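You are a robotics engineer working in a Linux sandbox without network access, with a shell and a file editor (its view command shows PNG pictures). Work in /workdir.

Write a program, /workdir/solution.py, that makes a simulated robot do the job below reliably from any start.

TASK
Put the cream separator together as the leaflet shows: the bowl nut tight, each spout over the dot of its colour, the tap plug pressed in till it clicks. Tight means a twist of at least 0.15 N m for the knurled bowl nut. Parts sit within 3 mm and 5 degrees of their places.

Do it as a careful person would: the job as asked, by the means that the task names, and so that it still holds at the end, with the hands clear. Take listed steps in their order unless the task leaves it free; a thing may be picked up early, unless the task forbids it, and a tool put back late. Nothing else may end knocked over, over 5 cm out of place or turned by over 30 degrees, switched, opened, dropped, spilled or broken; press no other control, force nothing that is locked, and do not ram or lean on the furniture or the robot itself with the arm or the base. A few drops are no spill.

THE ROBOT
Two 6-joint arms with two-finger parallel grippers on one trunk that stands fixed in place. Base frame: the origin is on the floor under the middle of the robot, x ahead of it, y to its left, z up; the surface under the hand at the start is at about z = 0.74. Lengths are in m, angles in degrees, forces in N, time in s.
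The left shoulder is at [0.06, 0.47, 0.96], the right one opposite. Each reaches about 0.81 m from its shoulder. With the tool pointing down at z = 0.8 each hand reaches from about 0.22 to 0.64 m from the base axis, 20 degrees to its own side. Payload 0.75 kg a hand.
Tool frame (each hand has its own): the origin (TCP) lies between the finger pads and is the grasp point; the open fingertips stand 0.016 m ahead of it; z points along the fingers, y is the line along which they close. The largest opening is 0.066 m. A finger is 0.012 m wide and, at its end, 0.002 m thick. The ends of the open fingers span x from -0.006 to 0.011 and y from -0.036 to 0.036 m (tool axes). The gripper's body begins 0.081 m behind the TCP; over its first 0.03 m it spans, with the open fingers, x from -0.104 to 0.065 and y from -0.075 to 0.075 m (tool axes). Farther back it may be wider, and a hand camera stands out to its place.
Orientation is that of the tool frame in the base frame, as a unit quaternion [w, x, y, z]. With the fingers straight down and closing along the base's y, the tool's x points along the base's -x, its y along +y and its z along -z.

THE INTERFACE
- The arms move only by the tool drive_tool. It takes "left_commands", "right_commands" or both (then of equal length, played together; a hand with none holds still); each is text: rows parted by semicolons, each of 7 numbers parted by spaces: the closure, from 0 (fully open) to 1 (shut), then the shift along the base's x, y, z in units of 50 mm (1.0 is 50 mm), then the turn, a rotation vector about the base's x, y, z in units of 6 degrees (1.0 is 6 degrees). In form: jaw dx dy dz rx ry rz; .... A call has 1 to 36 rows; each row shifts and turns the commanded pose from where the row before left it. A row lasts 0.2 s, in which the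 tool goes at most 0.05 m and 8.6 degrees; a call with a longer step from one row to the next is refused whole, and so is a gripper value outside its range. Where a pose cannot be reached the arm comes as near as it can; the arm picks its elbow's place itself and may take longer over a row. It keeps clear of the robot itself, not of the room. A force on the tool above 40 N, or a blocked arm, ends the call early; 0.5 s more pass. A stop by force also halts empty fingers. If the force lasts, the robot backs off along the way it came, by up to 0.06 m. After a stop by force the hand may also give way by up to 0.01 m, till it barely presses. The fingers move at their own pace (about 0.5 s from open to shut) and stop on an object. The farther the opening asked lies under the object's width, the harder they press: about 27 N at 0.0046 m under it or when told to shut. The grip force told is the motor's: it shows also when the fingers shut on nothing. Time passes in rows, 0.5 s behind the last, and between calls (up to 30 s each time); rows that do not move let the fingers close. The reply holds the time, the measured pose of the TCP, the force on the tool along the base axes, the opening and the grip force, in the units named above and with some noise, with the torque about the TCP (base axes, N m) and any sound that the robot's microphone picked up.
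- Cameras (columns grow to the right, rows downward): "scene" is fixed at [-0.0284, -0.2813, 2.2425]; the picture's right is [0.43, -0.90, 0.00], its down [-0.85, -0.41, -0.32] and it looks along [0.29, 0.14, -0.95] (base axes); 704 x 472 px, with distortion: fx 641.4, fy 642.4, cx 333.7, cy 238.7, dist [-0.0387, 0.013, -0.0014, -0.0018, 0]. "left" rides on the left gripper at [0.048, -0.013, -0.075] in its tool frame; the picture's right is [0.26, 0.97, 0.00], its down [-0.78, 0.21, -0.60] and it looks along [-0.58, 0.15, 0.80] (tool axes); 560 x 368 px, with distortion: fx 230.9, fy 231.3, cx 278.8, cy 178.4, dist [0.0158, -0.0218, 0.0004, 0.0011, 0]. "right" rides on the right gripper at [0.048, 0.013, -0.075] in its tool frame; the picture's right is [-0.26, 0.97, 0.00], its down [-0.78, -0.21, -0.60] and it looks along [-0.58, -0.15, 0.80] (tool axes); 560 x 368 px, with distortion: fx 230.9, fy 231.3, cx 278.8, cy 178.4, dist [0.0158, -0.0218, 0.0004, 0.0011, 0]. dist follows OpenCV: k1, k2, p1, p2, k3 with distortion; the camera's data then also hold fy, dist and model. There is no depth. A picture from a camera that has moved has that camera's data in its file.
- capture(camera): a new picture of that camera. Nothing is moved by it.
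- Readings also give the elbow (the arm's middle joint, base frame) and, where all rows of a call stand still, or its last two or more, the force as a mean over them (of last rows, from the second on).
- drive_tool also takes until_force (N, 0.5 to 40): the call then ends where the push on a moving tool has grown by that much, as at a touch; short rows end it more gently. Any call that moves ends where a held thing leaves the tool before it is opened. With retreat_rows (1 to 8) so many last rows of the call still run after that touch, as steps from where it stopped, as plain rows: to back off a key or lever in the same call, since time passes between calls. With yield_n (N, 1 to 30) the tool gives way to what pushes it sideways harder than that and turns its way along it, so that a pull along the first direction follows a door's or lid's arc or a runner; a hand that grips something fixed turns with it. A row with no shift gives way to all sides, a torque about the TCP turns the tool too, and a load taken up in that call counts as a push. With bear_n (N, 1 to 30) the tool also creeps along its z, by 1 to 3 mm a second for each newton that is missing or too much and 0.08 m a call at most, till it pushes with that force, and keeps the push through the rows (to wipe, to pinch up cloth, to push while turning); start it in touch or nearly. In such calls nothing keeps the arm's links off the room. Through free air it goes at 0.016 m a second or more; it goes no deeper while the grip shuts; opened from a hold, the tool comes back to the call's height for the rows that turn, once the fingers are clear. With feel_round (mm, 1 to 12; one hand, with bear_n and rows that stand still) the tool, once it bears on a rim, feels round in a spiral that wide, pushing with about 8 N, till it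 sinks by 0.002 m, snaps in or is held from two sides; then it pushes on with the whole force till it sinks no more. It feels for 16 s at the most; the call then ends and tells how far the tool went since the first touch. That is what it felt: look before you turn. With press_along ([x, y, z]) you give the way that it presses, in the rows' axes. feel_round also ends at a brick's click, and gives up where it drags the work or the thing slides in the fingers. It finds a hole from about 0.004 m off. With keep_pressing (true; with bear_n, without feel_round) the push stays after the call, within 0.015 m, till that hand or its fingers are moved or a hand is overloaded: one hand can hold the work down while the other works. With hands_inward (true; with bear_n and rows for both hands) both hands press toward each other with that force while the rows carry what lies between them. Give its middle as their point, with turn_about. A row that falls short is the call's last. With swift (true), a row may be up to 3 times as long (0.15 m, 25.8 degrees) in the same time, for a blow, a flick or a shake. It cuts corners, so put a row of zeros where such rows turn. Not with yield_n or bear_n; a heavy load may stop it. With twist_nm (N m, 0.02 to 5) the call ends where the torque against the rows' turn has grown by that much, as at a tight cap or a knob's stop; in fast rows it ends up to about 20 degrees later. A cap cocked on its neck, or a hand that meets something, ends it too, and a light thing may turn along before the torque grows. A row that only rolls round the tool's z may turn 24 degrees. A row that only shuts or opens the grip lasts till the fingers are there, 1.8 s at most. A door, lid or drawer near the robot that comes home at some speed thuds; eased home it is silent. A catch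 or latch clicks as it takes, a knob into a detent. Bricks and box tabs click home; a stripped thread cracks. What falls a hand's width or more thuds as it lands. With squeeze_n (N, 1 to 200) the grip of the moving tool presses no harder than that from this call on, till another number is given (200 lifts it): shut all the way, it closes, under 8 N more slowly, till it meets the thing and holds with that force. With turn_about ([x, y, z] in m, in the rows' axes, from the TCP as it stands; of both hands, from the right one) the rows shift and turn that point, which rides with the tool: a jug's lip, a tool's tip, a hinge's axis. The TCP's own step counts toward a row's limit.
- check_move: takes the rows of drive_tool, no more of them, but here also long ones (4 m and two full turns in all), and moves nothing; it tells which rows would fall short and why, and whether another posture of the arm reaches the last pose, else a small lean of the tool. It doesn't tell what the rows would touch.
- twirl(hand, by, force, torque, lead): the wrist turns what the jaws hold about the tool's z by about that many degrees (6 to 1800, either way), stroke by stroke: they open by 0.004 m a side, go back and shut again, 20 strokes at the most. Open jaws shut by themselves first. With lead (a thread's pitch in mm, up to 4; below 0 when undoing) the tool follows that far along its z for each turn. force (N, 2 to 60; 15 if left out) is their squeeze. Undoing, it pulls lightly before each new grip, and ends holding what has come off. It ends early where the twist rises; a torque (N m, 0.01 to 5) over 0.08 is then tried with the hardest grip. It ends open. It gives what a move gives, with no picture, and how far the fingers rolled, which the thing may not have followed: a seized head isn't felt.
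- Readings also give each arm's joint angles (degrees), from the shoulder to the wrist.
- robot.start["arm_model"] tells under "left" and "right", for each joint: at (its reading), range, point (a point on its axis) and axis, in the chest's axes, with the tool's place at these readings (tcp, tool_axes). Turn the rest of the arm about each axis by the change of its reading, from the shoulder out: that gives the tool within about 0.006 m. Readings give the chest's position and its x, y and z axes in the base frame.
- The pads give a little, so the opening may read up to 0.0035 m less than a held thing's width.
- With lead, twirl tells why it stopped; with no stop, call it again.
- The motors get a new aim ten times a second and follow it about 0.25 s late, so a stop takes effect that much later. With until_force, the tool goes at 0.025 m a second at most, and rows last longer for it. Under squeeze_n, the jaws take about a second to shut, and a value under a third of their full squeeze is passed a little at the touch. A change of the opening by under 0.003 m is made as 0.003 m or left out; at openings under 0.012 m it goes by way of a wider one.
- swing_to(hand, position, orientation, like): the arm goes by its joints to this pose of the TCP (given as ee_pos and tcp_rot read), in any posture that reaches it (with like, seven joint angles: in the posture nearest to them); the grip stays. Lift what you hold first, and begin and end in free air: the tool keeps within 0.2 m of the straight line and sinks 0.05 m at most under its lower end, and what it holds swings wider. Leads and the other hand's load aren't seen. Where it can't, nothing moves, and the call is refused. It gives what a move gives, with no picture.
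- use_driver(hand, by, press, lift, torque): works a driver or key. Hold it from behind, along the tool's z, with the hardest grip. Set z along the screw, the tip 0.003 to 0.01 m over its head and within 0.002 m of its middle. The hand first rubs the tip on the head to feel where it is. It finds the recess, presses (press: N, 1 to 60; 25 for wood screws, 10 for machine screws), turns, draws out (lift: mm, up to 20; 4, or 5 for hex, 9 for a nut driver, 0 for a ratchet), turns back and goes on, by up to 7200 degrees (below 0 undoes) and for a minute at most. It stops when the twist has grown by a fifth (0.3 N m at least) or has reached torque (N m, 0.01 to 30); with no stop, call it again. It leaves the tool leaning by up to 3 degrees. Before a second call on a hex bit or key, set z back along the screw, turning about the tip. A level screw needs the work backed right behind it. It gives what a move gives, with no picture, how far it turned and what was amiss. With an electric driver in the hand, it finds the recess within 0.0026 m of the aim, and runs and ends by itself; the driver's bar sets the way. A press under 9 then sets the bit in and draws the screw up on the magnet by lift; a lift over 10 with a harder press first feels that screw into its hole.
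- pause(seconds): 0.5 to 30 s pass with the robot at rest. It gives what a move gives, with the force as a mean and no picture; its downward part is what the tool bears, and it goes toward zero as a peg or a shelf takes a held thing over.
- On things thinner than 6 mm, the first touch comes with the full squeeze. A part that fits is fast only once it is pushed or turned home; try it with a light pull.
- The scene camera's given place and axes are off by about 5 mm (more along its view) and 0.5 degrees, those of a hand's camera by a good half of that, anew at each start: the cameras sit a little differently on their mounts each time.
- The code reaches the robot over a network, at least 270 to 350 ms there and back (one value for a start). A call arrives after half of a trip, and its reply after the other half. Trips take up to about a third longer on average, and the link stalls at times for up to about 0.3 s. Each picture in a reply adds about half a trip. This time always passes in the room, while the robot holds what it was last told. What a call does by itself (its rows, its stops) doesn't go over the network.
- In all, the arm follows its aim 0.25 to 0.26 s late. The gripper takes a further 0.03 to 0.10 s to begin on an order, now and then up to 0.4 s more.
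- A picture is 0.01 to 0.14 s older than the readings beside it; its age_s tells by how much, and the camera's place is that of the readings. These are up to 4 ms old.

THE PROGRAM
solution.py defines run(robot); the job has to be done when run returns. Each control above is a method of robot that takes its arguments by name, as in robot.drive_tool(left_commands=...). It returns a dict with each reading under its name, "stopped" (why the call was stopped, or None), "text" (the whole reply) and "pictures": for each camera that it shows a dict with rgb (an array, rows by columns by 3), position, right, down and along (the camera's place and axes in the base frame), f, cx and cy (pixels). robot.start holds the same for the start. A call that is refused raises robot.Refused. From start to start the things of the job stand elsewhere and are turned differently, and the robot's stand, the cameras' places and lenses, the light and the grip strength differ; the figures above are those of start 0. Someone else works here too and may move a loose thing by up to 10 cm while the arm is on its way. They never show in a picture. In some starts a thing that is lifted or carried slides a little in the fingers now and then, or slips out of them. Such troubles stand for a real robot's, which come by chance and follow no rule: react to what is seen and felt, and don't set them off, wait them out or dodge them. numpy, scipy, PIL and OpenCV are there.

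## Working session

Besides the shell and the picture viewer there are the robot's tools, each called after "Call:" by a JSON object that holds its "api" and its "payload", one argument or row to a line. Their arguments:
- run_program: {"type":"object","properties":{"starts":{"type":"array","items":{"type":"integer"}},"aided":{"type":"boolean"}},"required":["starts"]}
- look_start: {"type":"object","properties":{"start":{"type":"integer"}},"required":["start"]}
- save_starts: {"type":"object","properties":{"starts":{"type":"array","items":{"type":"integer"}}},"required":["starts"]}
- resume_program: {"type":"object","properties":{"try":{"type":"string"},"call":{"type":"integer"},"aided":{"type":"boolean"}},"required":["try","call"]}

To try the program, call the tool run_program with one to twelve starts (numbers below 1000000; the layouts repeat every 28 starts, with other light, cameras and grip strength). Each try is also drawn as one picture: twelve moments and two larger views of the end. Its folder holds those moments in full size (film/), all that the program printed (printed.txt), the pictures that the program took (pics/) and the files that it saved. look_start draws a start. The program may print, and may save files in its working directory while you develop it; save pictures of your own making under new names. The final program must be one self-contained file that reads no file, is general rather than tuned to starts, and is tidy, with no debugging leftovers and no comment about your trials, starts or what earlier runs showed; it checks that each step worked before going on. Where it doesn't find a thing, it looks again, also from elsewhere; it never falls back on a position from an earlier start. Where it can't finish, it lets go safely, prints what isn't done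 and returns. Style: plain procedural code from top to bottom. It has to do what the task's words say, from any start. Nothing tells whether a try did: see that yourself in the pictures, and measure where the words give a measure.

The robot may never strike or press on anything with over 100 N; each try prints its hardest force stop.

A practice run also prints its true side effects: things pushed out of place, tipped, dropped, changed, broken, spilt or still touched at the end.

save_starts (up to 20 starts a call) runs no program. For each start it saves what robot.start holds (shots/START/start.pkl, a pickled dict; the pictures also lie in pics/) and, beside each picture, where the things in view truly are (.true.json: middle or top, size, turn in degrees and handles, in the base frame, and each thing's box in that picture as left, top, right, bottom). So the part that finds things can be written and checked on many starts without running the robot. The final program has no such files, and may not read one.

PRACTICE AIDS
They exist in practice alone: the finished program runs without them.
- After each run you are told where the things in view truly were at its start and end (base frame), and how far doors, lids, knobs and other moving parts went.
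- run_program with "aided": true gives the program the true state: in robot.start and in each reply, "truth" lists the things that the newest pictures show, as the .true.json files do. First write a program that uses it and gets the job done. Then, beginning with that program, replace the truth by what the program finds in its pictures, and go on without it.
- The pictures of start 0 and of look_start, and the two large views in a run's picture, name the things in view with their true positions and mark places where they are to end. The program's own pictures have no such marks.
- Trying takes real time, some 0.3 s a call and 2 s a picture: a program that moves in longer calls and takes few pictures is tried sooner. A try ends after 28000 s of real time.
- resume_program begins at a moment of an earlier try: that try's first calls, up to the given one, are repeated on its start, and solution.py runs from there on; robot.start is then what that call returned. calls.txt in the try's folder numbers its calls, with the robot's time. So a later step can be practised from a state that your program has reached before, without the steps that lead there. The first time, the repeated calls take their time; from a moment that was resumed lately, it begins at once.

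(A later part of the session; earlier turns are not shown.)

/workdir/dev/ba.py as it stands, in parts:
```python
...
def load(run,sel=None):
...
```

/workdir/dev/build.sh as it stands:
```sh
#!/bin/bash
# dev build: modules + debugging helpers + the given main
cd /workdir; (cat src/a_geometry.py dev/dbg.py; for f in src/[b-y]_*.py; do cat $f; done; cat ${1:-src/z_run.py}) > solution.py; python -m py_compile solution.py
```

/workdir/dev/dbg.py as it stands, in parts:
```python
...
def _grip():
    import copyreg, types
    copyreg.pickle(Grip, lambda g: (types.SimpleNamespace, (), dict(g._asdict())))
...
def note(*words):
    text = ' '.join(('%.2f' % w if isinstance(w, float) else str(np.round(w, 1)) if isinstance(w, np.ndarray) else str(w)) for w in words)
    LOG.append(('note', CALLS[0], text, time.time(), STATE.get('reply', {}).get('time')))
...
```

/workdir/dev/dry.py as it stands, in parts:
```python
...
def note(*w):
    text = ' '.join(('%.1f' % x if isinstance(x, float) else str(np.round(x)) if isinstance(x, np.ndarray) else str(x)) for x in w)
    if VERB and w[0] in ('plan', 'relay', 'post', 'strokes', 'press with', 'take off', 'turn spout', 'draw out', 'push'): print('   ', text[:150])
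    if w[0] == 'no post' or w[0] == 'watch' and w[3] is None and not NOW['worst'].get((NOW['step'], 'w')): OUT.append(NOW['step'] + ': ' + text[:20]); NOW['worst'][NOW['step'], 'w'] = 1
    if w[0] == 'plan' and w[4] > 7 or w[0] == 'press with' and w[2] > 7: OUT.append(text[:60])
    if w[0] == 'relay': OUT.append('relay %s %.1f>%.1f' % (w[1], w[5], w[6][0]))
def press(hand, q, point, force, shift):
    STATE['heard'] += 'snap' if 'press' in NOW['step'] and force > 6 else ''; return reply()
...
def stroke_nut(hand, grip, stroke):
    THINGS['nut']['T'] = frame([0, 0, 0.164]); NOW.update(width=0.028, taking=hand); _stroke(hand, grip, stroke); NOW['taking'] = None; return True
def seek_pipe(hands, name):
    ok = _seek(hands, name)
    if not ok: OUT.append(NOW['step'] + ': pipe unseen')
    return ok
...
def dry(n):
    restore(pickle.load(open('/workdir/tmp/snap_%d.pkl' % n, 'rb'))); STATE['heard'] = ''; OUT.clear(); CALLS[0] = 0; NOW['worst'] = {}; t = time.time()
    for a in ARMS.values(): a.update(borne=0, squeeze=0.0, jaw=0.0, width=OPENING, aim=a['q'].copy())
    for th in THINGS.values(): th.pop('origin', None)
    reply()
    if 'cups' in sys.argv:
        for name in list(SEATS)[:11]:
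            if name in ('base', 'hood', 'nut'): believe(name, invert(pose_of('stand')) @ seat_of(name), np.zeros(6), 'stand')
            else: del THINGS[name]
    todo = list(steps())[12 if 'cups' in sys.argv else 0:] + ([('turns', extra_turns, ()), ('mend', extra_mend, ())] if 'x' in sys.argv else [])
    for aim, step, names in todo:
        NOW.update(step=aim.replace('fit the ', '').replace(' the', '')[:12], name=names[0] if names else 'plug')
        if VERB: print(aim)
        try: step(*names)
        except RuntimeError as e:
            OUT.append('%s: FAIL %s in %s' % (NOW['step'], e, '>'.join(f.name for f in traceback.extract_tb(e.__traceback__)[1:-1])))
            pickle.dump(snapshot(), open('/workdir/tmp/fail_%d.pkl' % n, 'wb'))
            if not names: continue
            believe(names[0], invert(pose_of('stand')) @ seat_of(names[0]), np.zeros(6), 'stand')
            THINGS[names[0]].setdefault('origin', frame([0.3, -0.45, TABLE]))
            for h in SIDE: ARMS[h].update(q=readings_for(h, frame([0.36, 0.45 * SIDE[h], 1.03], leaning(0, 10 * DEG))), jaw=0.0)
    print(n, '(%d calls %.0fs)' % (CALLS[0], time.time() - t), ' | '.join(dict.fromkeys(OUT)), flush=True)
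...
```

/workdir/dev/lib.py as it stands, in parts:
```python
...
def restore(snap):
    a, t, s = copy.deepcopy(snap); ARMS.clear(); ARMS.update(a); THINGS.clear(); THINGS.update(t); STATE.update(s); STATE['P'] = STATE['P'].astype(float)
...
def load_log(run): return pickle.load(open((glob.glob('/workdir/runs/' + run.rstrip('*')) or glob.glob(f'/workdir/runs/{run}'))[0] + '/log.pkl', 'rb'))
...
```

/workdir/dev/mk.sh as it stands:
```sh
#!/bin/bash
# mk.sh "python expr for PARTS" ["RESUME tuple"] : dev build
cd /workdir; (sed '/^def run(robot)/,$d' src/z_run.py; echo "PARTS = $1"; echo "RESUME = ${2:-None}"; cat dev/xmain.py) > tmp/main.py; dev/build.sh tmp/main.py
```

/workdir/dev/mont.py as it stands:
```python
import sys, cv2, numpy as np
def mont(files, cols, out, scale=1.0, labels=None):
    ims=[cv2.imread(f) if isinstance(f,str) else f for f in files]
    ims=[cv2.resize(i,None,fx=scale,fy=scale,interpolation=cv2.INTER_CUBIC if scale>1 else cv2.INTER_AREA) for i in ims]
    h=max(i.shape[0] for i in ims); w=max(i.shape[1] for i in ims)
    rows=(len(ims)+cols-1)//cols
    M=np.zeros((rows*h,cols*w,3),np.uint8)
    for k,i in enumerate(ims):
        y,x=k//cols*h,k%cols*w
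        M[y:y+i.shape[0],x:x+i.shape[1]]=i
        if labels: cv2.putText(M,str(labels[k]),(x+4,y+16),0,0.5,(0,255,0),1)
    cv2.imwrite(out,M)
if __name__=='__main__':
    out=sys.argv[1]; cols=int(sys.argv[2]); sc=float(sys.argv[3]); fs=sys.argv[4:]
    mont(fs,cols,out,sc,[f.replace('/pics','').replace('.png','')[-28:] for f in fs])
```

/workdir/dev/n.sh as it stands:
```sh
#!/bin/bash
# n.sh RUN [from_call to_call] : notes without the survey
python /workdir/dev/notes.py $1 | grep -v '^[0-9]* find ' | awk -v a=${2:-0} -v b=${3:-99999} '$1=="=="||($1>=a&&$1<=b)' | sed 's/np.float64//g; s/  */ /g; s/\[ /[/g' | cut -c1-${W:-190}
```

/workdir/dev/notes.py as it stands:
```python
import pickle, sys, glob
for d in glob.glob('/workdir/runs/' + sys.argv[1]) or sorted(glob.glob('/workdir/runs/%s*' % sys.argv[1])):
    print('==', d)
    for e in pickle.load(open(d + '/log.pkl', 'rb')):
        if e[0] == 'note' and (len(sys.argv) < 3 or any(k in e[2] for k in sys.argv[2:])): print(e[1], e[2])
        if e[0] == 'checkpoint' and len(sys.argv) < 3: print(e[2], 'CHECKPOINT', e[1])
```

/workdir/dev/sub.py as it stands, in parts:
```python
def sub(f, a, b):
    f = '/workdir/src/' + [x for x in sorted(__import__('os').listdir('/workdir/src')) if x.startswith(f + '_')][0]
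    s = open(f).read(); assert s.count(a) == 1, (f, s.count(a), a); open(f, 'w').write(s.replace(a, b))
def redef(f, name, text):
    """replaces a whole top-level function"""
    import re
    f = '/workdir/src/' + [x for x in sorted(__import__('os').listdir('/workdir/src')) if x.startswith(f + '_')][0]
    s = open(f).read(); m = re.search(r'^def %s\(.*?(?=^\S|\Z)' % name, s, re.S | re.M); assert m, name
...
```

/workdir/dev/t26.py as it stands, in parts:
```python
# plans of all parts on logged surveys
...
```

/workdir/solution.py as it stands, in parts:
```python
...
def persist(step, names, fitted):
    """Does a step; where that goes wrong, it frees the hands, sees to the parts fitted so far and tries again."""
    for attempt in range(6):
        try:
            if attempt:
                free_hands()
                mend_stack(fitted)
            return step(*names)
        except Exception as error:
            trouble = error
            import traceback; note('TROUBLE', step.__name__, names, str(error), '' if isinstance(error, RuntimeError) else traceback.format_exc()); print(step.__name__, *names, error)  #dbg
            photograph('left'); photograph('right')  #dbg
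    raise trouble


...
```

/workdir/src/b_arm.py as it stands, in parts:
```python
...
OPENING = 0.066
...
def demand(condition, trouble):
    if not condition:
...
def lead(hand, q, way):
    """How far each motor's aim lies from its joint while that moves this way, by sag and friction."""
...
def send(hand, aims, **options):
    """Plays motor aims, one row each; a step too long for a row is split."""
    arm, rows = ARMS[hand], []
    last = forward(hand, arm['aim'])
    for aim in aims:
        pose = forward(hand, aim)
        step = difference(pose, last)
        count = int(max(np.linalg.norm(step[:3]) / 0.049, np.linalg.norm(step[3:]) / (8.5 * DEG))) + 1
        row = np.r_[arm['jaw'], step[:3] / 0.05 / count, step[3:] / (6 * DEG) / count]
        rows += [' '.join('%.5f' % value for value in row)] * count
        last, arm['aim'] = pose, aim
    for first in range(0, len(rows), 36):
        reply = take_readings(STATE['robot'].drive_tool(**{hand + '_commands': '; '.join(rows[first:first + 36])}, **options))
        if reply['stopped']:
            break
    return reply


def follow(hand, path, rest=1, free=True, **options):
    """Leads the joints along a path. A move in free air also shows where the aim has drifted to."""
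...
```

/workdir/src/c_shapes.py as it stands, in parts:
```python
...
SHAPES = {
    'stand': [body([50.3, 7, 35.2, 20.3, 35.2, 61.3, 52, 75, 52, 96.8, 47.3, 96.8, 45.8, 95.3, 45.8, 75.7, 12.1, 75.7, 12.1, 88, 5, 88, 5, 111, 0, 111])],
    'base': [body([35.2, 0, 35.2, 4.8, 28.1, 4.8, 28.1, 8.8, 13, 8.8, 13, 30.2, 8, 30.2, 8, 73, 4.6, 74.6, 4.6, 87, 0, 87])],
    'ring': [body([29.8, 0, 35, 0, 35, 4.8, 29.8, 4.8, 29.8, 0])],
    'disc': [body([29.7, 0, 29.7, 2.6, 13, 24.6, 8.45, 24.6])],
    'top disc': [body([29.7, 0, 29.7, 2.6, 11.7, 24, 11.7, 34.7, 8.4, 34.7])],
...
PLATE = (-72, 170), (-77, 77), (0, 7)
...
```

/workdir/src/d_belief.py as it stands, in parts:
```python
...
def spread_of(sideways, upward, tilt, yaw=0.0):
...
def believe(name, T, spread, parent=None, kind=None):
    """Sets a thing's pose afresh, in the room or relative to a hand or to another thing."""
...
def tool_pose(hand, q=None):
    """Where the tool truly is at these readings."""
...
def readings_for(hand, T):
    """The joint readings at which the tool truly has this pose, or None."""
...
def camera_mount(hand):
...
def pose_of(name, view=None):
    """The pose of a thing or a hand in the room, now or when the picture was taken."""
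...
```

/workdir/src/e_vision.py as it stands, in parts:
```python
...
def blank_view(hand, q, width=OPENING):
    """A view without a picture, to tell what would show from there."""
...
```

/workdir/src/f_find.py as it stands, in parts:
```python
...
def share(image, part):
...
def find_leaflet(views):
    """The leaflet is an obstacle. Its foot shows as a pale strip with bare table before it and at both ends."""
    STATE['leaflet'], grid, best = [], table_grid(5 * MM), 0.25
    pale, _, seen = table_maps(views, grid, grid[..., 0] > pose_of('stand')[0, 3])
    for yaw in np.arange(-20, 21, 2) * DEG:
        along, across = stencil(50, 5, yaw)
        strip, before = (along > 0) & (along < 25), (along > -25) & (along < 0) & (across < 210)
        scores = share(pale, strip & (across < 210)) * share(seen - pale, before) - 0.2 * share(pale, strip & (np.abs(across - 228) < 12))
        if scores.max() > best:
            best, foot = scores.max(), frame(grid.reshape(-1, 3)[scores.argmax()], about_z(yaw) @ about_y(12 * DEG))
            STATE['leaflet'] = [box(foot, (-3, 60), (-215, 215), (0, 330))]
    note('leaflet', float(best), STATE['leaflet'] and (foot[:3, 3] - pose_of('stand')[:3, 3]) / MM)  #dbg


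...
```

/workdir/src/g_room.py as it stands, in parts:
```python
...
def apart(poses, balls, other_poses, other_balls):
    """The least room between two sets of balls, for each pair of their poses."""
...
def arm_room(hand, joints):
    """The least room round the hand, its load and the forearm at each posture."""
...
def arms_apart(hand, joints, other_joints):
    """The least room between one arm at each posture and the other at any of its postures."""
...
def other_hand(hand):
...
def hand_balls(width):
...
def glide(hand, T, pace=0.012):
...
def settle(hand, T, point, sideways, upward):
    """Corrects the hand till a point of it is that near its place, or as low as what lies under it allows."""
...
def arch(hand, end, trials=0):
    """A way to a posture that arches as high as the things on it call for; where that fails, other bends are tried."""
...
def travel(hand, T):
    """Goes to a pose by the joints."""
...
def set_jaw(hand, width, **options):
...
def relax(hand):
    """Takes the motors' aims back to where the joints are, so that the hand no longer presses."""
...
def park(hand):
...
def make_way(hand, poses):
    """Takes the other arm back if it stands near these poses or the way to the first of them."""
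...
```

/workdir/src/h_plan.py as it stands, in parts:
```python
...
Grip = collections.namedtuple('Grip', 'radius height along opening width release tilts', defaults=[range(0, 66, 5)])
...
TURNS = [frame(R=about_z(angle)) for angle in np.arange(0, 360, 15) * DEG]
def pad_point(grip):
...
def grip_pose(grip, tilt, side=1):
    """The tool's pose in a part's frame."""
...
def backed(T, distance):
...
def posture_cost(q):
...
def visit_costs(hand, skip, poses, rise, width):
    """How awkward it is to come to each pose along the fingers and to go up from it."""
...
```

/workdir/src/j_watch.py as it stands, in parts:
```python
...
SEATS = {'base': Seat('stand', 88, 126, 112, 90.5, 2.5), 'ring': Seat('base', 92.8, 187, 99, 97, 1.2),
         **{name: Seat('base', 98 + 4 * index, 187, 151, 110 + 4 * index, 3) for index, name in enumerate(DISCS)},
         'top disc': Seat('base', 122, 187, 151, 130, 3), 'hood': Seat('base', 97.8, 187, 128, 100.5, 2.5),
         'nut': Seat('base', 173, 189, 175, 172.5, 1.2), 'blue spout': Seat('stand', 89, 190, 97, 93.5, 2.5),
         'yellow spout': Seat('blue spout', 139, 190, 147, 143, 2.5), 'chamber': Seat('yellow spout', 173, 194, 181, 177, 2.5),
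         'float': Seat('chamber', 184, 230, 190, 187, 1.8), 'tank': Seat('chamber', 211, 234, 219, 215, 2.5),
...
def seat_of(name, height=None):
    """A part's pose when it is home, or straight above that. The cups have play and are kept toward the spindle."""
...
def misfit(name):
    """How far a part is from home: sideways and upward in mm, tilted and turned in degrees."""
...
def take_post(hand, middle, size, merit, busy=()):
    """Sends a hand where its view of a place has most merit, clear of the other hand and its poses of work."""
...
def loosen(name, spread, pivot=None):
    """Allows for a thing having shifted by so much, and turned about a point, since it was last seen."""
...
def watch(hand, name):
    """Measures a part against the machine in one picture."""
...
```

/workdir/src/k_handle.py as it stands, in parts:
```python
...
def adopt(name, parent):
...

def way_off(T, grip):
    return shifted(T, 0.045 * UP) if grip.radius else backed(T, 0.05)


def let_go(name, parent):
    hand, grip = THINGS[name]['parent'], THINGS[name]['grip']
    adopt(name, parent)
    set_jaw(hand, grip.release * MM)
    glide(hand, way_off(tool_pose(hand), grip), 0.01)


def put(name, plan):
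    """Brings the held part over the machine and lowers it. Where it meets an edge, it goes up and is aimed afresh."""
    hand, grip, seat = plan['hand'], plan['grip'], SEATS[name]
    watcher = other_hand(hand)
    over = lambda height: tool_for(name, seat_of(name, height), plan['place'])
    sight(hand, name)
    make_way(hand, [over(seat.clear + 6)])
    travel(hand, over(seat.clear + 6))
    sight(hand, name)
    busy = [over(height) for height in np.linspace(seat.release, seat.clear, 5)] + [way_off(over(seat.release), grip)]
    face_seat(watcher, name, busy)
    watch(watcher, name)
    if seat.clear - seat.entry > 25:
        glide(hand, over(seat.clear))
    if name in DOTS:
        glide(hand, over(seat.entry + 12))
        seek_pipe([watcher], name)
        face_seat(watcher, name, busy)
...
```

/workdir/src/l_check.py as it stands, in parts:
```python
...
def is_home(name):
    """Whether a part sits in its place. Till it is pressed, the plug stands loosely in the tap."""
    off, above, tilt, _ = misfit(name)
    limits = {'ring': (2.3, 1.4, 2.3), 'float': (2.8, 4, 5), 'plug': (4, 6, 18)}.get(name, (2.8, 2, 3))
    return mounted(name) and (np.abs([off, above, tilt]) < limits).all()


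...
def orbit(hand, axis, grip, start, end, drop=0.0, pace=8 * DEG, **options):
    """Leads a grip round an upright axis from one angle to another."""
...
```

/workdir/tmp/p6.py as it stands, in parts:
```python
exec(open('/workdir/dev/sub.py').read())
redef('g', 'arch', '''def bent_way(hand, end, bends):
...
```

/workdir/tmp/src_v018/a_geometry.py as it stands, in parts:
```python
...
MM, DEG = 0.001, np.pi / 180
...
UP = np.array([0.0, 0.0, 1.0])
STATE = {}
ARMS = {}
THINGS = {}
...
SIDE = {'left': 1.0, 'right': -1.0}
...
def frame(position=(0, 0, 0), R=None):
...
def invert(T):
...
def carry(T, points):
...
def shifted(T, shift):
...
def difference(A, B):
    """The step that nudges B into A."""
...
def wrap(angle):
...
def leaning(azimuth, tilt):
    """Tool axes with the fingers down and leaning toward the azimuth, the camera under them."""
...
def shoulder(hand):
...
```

```bash
cd /workdir; cp -r src tmp/src_v025
cat > src/m_nut.py <<'E'
# ---------------------------------------------------------------- the nut

PITCH = 1.5 * MM
TWIST = 0.22
NECK_GRIP = Grip(0, 61.3, 12, 50, 30.5, 46, (-90, -85, -80, -75, -70, -65, 75, 85))
NUT_GRIP = Grip(0, 10.5, 11.5, 42, 28.4, 38, range(-50, 51, 10))


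def nut_gap():
    """How far the nut still is over the hood."""
    return (invert(pose_of('hood')) @ pose_of('nut'))[2, 3] - SHAPES['hood'][0]['outline'][-1, 1]


def plan_strokes():
    """Grips for one hand to hold the bowl still and for the other to turn the nut far at a go."""
    best = {'merit': -np.inf}
    bowl, nut = seat_of('hood'), seat_of('hood') @ frame(66 * MM * UP)
    holds = [way @ grip_pose(NECK_GRIP, tilt) for tilt in NECK_GRIP.tilts for way in TURNS]
    for hand in SIDE:
        hold_costs = visit_costs(other_hand(hand), ['hood', 'nut'], [bowl @ hold for hold in holds], 0.01, NECK_GRIP.opening * MM)
        able = [index for index in hold_costs.argsort()[:40] if hold_costs[index] < np.inf]
        for tilt in NUT_GRIP.tilts if able else ():
            grips = [way @ grip_pose(NUT_GRIP, tilt) for way in TURNS[::-1]]
            poses = [nut @ grip for grip in grips]
            room = apart(poses, hand_balls(NUT_GRIP.release * MM), [bowl @ holds[index] for index in able], hand_balls(NECK_GRIP.width * MM))
            costs = np.where(room > -1 * MM, 2 * np.exp(-np.maximum(room, -1 * MM) / (3 * MM)), np.inf) + hold_costs[able]
            costs += visit_costs(hand, ['hood', 'nut'], poses, 0.01, NUT_GRIP.release * MM)[:, None]
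            worst = costs
            for steps in range(1, 11):
                worst = np.maximum(worst, np.roll(costs, -steps, 0))
                first, hold = np.unravel_index(worst.argmin(), worst.shape)
                merit = np.log(steps) - 0.3 * worst.min() - abs(tilt - 5) / 80
                if merit > best['merit']:
                    joints = np.array([readings_for(hand, poses[(first + step) % len(poses)]) for step in range(steps + 1)])
                    if np.abs(np.diff(joints, axis=0)).max() < 40 * DEG:
                        best = {'merit': merit, 'hand': hand, 'grip': grips[first], 'stroke': steps * 15 * DEG, 'hold': holds[able[hold]]}
                        best['tilt'] = tilt, NECK_GRIP.tilts[able[hold] // 24], round(float(worst.min()), 1), round(1e3 * float(np.roll(room[:, hold], -first)[:steps + 1].min()), 1)  #dbg
    demand('hand' in best, 'the hands cannot reach it together')
    return best


def pinch_neck(hand, hold):
    """Grips the hood by its neck, between its cone and the nut. The opening tells where the fingers have met it."""
    ARMS[hand]['jaw'] = 1 - NECK_GRIP.opening * MM / OPENING
    make_way(hand, [backed(seat_of('hood') @ hold, 0.06), seat_of('hood') @ hold])
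    travel(hand, backed(seat_of('hood') @ hold, 0.06))
    watch(hand, 'nut')
    glide(hand, backed(seat_of('hood') @ hold, 0.025), 0.008)
    watch(hand, 'nut')
    T = seat_of('hood') @ hold
    for _ in range(4):
        glide(hand, T, 0.008)
        settle(hand, T, pad_point(NECK_GRIP), 1.2 * MM, 0.8 * MM)
        set_jaw(hand, 0)
        wide = ARMS[hand]['width'] / MM - NECK_GRIP.width
        note('neck', wide, ARMS[hand]['squeeze'], (carry(tool_pose(hand), pad_point(NECK_GRIP)) - carry(T, pad_point(NECK_GRIP))) / MM)  #dbg
        if abs(wide) < 2.2:
            return
        set_jaw(hand, NECK_GRIP.opening * MM)
        T = shifted(T, np.sign(wide) * 1.5 * MM * UP)
    raise RuntimeError('the grip misses the neck of the hood')


def bear_down(hand):
    """The base under the hood is kept from spinning only while the hood is pressed on it."""
    reply = press(hand, ARMS[hand]['q'], carry(tool_pose(hand), pad_point(NECK_GRIP)), 9, np.zeros(3))
    demand(not reply['stopped'], reply['stopped'])


def nut_axis():
    return seat_of('nut', misfit('nut')[1] + SEATS['nut'].home)


def stroke_nut(hand, grip, stroke):
    """Grips the nut, turns it on till the stroke ends or the twist rises, and goes back. Tells how far it turned."""
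    axis, drop = nut_axis(), PITCH * stroke / (2 * np.pi)
    settle(hand, axis @ grip, pad_point(NUT_GRIP), 1.3 * MM, 1.2 * MM)
    set_jaw(hand, 0)
    demand(holds(hand, NUT_GRIP), 'the grip missed it')
    reply = orbit(hand, axis, grip, 0, -stroke, drop, 8 * DEG, free=False, twist_nm=TWIST)
    turned = stroke / 2 - wrap(difference(tool_pose(hand), axis @ grip)[5] + stroke / 2)
    note('stroke', turned / DEG, 'gap', nut_gap() / MM, 'torque', reply[hand + '_wrist_torque'][2], 'w', ARMS[hand]['width'] / MM, 'hold', ARMS[other_hand(hand)]['width'] / MM, ARMS[other_hand(hand)]['squeeze'], reply['stopped'], STATE['heard'])  #dbg
    demand(not reply['stopped'] or 'torque' in reply['stopped'], reply['stopped'])
    set_jaw(hand, NUT_GRIP.release * MM)
    drop = min(drop * turned / stroke, max(nut_gap(), 0))
    THINGS['nut']['T'] = shifted(THINGS['nut']['T'], -drop * UP)
    loosen('nut', spread_of(0.1, 0.3, 0.1))
    back = orbit(hand, axis, grip, -turned, 0, drop)
    demand(not back['stopped'], back['stopped'])
    if reply['stopped']:
        bear_down(other_hand(hand))
    return turned if reply['stopped'] else np.inf


def tighten():
    """One hand holds the bowl, which would spin, while the other runs the nut down till its twist rises at once."""
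    plan = plan_strokes()
    hand, helper = plan['hand'], other_hand(plan['hand'])
    note('strokes', hand, plan['tilt'], plan['stroke'] / DEG, plan['merit'])  #dbg
    pinch_neck(helper, plan['hold'])
    bear_down(helper)
    ARMS[hand]['jaw'] = 1 - NUT_GRIP.opening * MM / OPENING
    travel(hand, backed(nut_axis() @ plan['grip'], 0.04))
    watch(hand, 'nut')
    glide(hand, nut_axis() @ plan['grip'], 0.008)
    stops, spare = [np.inf], 3 + 2 * np.pi / plan['stroke']
    for count in range(int(10 * 2 * np.pi / plan['stroke'])):
        stops.append(stroke_nut(hand, plan['grip'], plan['stroke']))
        if count % 3 == 2 or nut_gap() < 1.5 * MM:
            watch(helper, 'nut')
        spare -= nut_gap() < 0.7 * MM
        tight = nut_gap() < 1.2 * MM and stops[-2] < np.inf and stops[-1] < 45 * DEG
        if tight or spare < 0:
            break
    glide(hand, backed(tool_pose(hand), 0.045), 0.01)
    watch(hand, 'nut')
    park(hand)
    relax(helper)
    set_jaw(helper, NECK_GRIP.release * MM)
    glide(helper, backed(tool_pose(helper), 0.06), 0.01)
    watch(helper, 'nut')
    demand(nut_gap() < 1.2 * MM, 'it does not run down')
    demand(tight, 'its twist does not rise')


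E
python - <<'E'
exec(open('/workdir/dev/sub.py').read())
sub('b',"""        if reply['stopped']:
            break
    return reply
""","""        if reply['stopped']:
            for stopped, arm in ARMS.items():
                arm.update(way=np.zeros(6), aim=arm['q'] + lead(stopped, arm['q'], np.zeros(6)))
            break
    return reply
""")
sub('b',"""    if reply['stopped']:
        arm['way'] = np.zeros(6)
        arm['aim'] = arm['q'] + lead(hand, arm['q'], arm['way'])
    elif free:
""","""    if free and not reply['stopped']:
""")
sub('b','"""Plays motor aims, one row each; a step too long for a row is split."""','"""Plays motor aims, one row each; a step too long for a row is split. A stop brings both arms to rest."""')
sub('k',"""def way_off(T, grip):
    return shifted(T, 0.045 * UP) if grip.radius else backed(T, 0.05)


def let_go(name, parent):
    hand, grip = THINGS[name]['parent'], THINGS[name]['grip']
    adopt(name, parent)
    set_jaw(hand, grip.release * MM)
    glide(hand, way_off(tool_pose(hand), grip), 0.01)
""","""def way_off(name, T, parent):
    \"\"\"Where the hand goes when it has let go at a pose: back along its fingers, or from a rim up till it is clear.\"\"\"
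    rise = max(45, (SEATS[name].clear - SEATS[name].release) * (parent == 'stand')) * MM
    return shifted(T, rise * UP) if THINGS[name]['grip'].radius else backed(T, 0.05)


def let_go(name, parent):
    hand = THINGS[name]['parent']
    adopt(name, parent)
    set_jaw(hand, THINGS[name]['grip'].release * MM)
    glide(hand, way_off(name, tool_pose(hand), parent), 0.01)
""")
sub('k',"[way_off(over(seat.release), grip)]","[way_off(name, over(seat.release), 'stand')]")
sub('l',"'ring': (2.3, 1.4, 2.3)","'ring': (2.6, 2.6, 2.3)")
sub('f',"""        scores = share(pale, strip & (across < 210)) * share(seen - pale, before) - 0.2 * share(pale, strip & (np.abs(across - 228) < 12))
""","""        scores = share(pale, strip & (across < 210)) * share(seen - pale, before) - 0.2 * share(pale, strip & (np.abs(across - 228) < 12))
        scores *= grid[..., 0] > pose_of('stand')[0, 3] + PLATE[0][1] * MM
""")
sub('f','Its foot shows as a pale strip with bare table before it and at both ends.','Its foot shows behind the stand as a pale strip with bare table before it and at both ends.')
E
for r in 3 5 12 20 27; do W=170 dev/n.sh 025_start$r | grep -E -B1 -A8 "plan hood" | grep closed | cut -c1-100 | tail -1;  W=170 dev/n.sh 025_start$r | grep -E "DONE fit the hood" | cut -c1-110; done
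OMP_NUM_THREADS=1 python dev/t26.py x 024_start1 024_start20 024_start21 024_start22 025_start8 | sed 's/np.float64//g' | cut -c1-260
```

```text
106 closed [0.3 -0. -0.3] after [-1.1 0.9 -0.8] width 31.60 32.10
122 DONE fit the hood [('bowl hood', [0.406, -0.1], [0.838, 0.904], -83.0, 0)]
86 closed [-0.6 1. 1.1] after [-0.7 0.9 -1.4] width 31.30 32.80
104 DONE fit the hood [('bowl hood', [0.455, -0.15], [0.838, 0.904], -9.0, 0)]
88 closed [0.8 0.8 0.2] after [0.3 0.2 0.1] width 31.40 32.80
104 DONE fit the hood [('bowl hood', [0.406, -0.1], [0.838, 0.904], 70.0, 0)]
84 closed [0.8 0. 1.6] after [-0.2 0.6 0.1] width 31.40 30.50
100 DONE fit the hood [('bowl hood', [0.455, 0.001], [0.838, 0.904], 130.0, 0)]
89 closed [0.3 1.3 0.3] after [0.6 0.8 0. ] width 31.40 29.60
105 DONE fit the hood [('bowl hood', [0.404, -0.15], [0.838, 0.904], 119.0, 0)]
024_start1 [] ['leaflet 0.64 [240.  358.2   0. ]', 'dots -0.50 3.53', 'leaflet 0.65 [241.4 362.   -0. ]', 'plug score 0.94 [ 250.  -192.5  749.7] [-0.9 -0.5  0.1]']
024_start20 [] ['leaflet 0.60 [248.5 274.4   0. ]', 'dots 0.25 3.28', 'leaflet 0.61 [248.5 275.7   0. ]', 'plug score 0.88 [525.   87.5 753.6] [ 0.7 -0.7  0.2]']
024_start21 [] ['leaflet 0.39 [219.5 339.3   0. ]', 'dots -0.50 3.16', 'leaflet 0.64 [237.6 332.5  -0. ]', 'plug score 0.78 [312.5 -42.5 749.7] [ 0.5 -0.9  0.1]']
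024_start22 ['blue spout'] ['leaflet 0.59 [236.6 291.9   0. ]', 'dots 0.50 3.04', 'leaflet 0.60 [236.4 294.2  -0.1]', 'plug score 0.85 [290.  -57.5 749.7] [ 0.6 -0.8  0.1]']
025_start8 [] ['leaflet 0.29 [251.9 402.    0. ]', 'dots -1.25 3.77', 'leaflet 0.29 [249.1 398.6  -0.1]', 'plug score 0.86 [ 335.  -215.   749.7] [0.5 0.9 0.1]']
```

```bash
cd /workdir; cat > tmp/a.py <<'E'
exec(open('/workdir/dev/lib.py').read())
_grip()
e=[e for e in load_log('024_start22') if e[0]=='checkpoint' and e[1]=='survey'][0]; pickle.dump(e[3],open('/workdir/tmp/snap_22.pkl','wb'))
E
python tmp/a.py; cat > dev/t40.py <<'E'
# stroke plans on all layouts
exec(open('/workdir/dev/lib.py').read())
done=set()
for n in map(int,sys.argv[1].split(',')):
    restore(pickle.load(open('/workdir/tmp/snap_%d.pkl'%n,'rb')))
    for name in list(SEATS)[:11]:
        if name in ('base','hood','nut'): believe(name, invert(pose_of('stand')) @ seat_of(name), np.zeros(6), 'stand')
        else: del THINGS[name]
    t=time.time()
    try:
        p=plan_strokes(); H=seat_of('hood')@p['hold']
        print(n,(pose_of('stand')[:2,3]*200).round()*5,p['hand'],p['tilt'],round(p['stroke']/DEG),'az',round(np.arctan2(H[1,2],H[0,2])/DEG),'%.0fs'%(time.time()-t),flush=True)
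    except RuntimeError as e: print(n,e)
E
(OMP_NUM_THREADS=1 python dev/t40.py 0,1,2,3,4,5,6,7,8,9,10,11,12,13 > tmp/a.txt &  OMP_NUM_THREADS=1 python dev/t40.py 14,15,16,17,18,19,20,21,22,23,24,25,26,27 > tmp/b.txt; wait); cat tmp/a.txt tmp/b.txt
```

```text
0 [ 400. -105.] right (0, -90, 2.8, 1.3) 150 az -105 1s
1 [ 405. -100.] right (0, -90, 2.9, 1.3) 150 az -106 1s
2 [455. -45.] right (30, -90, 3.8, -0.3) 150 az -104 1s
3 [ 405. -100.] right (0, -90, 2.9, 1.3) 150 az -105 1s
4 [ 405. -105.] right (0, -90, 2.9, 1.3) 150 az -105 1s
5 [ 450. -155.] right (0, -90, 3.4, 1.3) 150 az -30 0s
6 [405. -50.] right (10, -90, 3.3, 0.6) 150 az -105 1s
7 [360. -50.] right (0, -90, 2.8, 1.3) 150 az -105 1s
8 [ 460. -160.] right (0, -90, 3.6, 1.3) 150 az -31 0s
9 [410. -55.] right (10, -90, 3.2, 0.6) 150 az -106 1s
10 [ 410. -105.] right (0, -90, 2.9, 1.3) 150 az -106 1s
11 [400. -95.] right (0, -90, 2.9, 1.3) 150 az -105 1s
12 [ 405. -105.] right (0, -90, 2.9, 1.3) 150 az -106 1s
13 [410. -55.] right (10, -90, 3.2, 0.6) 150 az -106 1s
14 [415.  -0.] right (20, -90, 3.7, 0.0) 135 az -120 1s
15 [ 350. -105.] right (0, -90, 2.7, 1.3) 150 az -106 1s
16 [460. -50.] right (20, -90, 3.5, 0.0) 120 az -89 1s
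17 [ 450. -155.] right (0, -90, 3.4, 1.3) 150 az -31 0s
18 [405. 100.] left (0, -90, 2.8, 1.3) 150 az 105 1s
19 [410. -50.] right (10, -90, 3.3, 0.6) 150 az -105 1s
20 [455.  -0.] right (40, -90, 3.5, -0.4) 120 az -90 0s
21 [415. -55.] right (10, -85, 3.7, -0.3) 150 az -105 1s
22 [ 410. -100.] right (0, -90, 2.9, 1.3) 150 az -105 1s
23 [ 505. -105.] right (20, -90, 4.2, 0.1) 135 az -30 0s
24 [ 360. -150.] right (0, -90, 2.8, 1.3) 150 az -105 1s
25 [ 355. -110.] right (0, -85, 3.1, 0.4) 150 az -106 1s
26 [455. -50.] right (20, -90, 3.5, 0.0) 120 az -90 0s
27 [ 405. -155.] right (0, -90, 3.0, 1.3) 150 az -90 1s
```

```bash
cd /workdir; cat >> dev/mk.sh <<'E'
python - <<P
s=open('/workdir/solution.py').read(); a="for attempt in range(6):\n        try:"; assert a in s
open('/workdir/solution.py','w').write(s.replace(a,a.replace('6','${TRIES:-3}')))
P
E
sed -i "s/THINGS\['nut'\]\['T'\] = frame(\[0, 0, 0.164\]); NOW.update(width=0.028, taking=hand); _stroke(hand, grip, stroke); NOW\['taking'\] = None; return True/THINGS['nut']['T'] = frame([0, 0, 0.164]); NOW.update(width=0.028, taking=hand); _stroke(hand, grip, stroke); NOW['taking'] = None; return 0.1/" dev/dry.py
python - <<'E'
s=open('/workdir/dev/dry.py').read()
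s=s.replace("def seek_pipe(hands, name):","""_pinch = pinch_neck
def pinch_neck(hand, hold): NOW.update(width=0.031, taking=hand); _pinch(hand, hold); NOW['taking'] = None
def seek_pipe(hands, name):""")
s=s.replace("    if 'cups' in sys.argv:\n","    if 'nut' in sys.argv:\n        for name in list(SEATS)[2:9]: del SEATS[name]\n    if 'cups' in sys.argv:\n")
s=s.replace("    for aim, step, names in todo:\n","    for aim, step, names in todo[:5] if 'nut' in sys.argv else todo:\n")
open('/workdir/dev/dry.py','w').write(s)
E
(OMP_NUM_THREADS=1 python dev/dry.py 20 nut > tmp/a.txt 2>&1 & OMP_NUM_THREADS=1 python dev/dry.py 8 nut > tmp/b.txt 2>&1; wait); cat tmp/a.txt tmp/b.txt | cut -c1-300; TRIES=2 dev/mk.sh "['base','ring','hood','nut']"; grep -n "for attempt in range(2)" solution.py
```

```text
20 (110 calls 9s) tighten nut: r stroke_nut>orbit room 13 apart -0
8 (112 calls 15s) base: watch l base None []
2348:    for attempt in range(2):
```

```bash
cd /workdir; sed -i "s/if VERB and w\[0\] in ('plan',/if VERB and w[0] in ('no post', 'watch', 'plan',/" dev/dry.py; OMP_NUM_THREADS=1 python dev/dry.py 8 nut v 2>&1 | cut -c1-100 | head -24
```

```text
fit the base
    plan base right 40 1.3
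    watch l base None [] [ 0. 44.  0.  0.] [ 0. 44.  0.  0.]
    watch l base None [] [ 0. 28.  0.  0.] [ 0. 28.  0.  0.]
    watch l base None [] [0. 2. 0. 0.] [0. 2. 0. 0.]
    post right 7 14
fit the ring
    plan ring left 60 6.9
    watch r ring 0.8 [] [  0. 100.   0.   0.] [  0. 100.   0.   0.]
    watch r ring 0.8 [] [ 0. 10.  0.  0.] [ 0. 10.  0.  0.]
    watch r ring 0.8 [] [0. 4. 0. 0.] [0. 4. 0. 0.]
fit the hood
    plan hood left 60 3.1
    post right 14 3
    watch r hood 0.8 [] [ 0. 95.  0.  0.] [ 0. 95.  0.  0.]
    watch r hood 0.8 [] [ 0. 34.  0.  0.] [ 0. 34.  0.  0.]
    watch r hood 0.8 [] [0. 3. 0. 0.] [0. 3. 0. 0.]
fit the nut
    plan nut left 55 4.4
    watch r nut 0.8 [] [ 0. 22.  0.  0.] [ 0. 22.  0.  0.]
    watch r nut 0.8 [] [0. 6. 0. 0.] [0. 6. 0. 0.]
    watch r nut 0.8 [] [ 0. -1.  0.  0.] [ 0. -1.  0.  0.]
tighten the nut
    strokes right (0, -90, 3.6, 1.3) 150.0 1.2
```

```bash
cd /workdir; python - <<'E'
exec(open('/workdir/dev/sub.py').read())
redef('j','take_post','''def take_post(hand, middle, size, merit, busy=()):
    """Sends a hand where its view of a place has most merit, clear of the other hand and its poses of work."""
    other = other_hand(hand)
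    busy_joints = [ARMS[other]['q']] + [q for q in (readings_for(other, T) for T in busy) if q is not None]
    ahead = np.arctan2(*(middle - shoulder(hand))[1::-1])
    posts = [tool_pose(hand)] if ARMS[hand]['jaw'] == 0 else []
    stays, ARMS[hand]['jaw'], choices = len(posts), 0.0, []
    for distance, tilt, azimuth in itertools.product((0.17, 0.23), (42, 26, 10, 58), (0, -25, 25, -55, 55)):
        R = leaning(ahead + azimuth * DEG, tilt * DEG)
        posts.append(frame(middle - R @ carry(camera_mount(hand), (distance + size) * np.array([0, -0.24, 0.97])), R))
    for index, T in enumerate(posts):
        if index - stays in (15, 20) and len(choices) > 4:
            break
        q = readings_for(hand, T)
        if posture_cost(q) < np.inf and arm_room(hand, [q])[0] > 0.02 and arms_apart(hand, [q], busy_joints)[0] > 0.026:
            view = blank_view(hand, q)
            view['other_hand'] = (busy[0] if busy else tool_pose(other)), view['other_hand'][1]
            choices.append((merit(view) - 0.15 * posture_cost(q) + 0.35 * (index < stays), index))
    for _, index in sorted(choices, reverse=True):
        if index < stays:
            return
        if arch(hand, readings_for(hand, posts[index]))[1] < 6 * MM:
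            note('post', hand, index, len(choices))  #dbg
            return travel(hand, posts[index])
    note('no post', hand)  #dbg
    park(hand)
''')
E
(OMP_NUM_THREADS=1 python dev/dry.py 8 > tmp/a.txt 2>&1 & OMP_NUM_THREADS=1 python dev/dry.py 27 > tmp/b.txt 2>&1; wait); cat tmp/a.txt tmp/b.txt | cut -c1-600
```

```text
8 (427 calls 86s) relay plug 2.1>1.0 | float: FAIL no hand can bring it home in fit_part
27 (465 calls 76s) relay plug 3.3>0.9 | yellow spout: pipe unseen | relay float 0.9>1.2
```

```bash
cd /workdir; TRIES=2 dev/mk.sh "['base','ring','hood','nut']"; grep -c "pinch_neck" solution.py; (OMP_NUM_THREADS=1 nohup nice -n 15 python dev/dry.py 0,1,2,3,4,5,6,7,9,10,11,12,13,14,15,16,17,18,19,20,21,22,23,24,25,26 x > tmp/dry_a.txt 2>&1 &) ; echo ok
```

```text
2
ok
```

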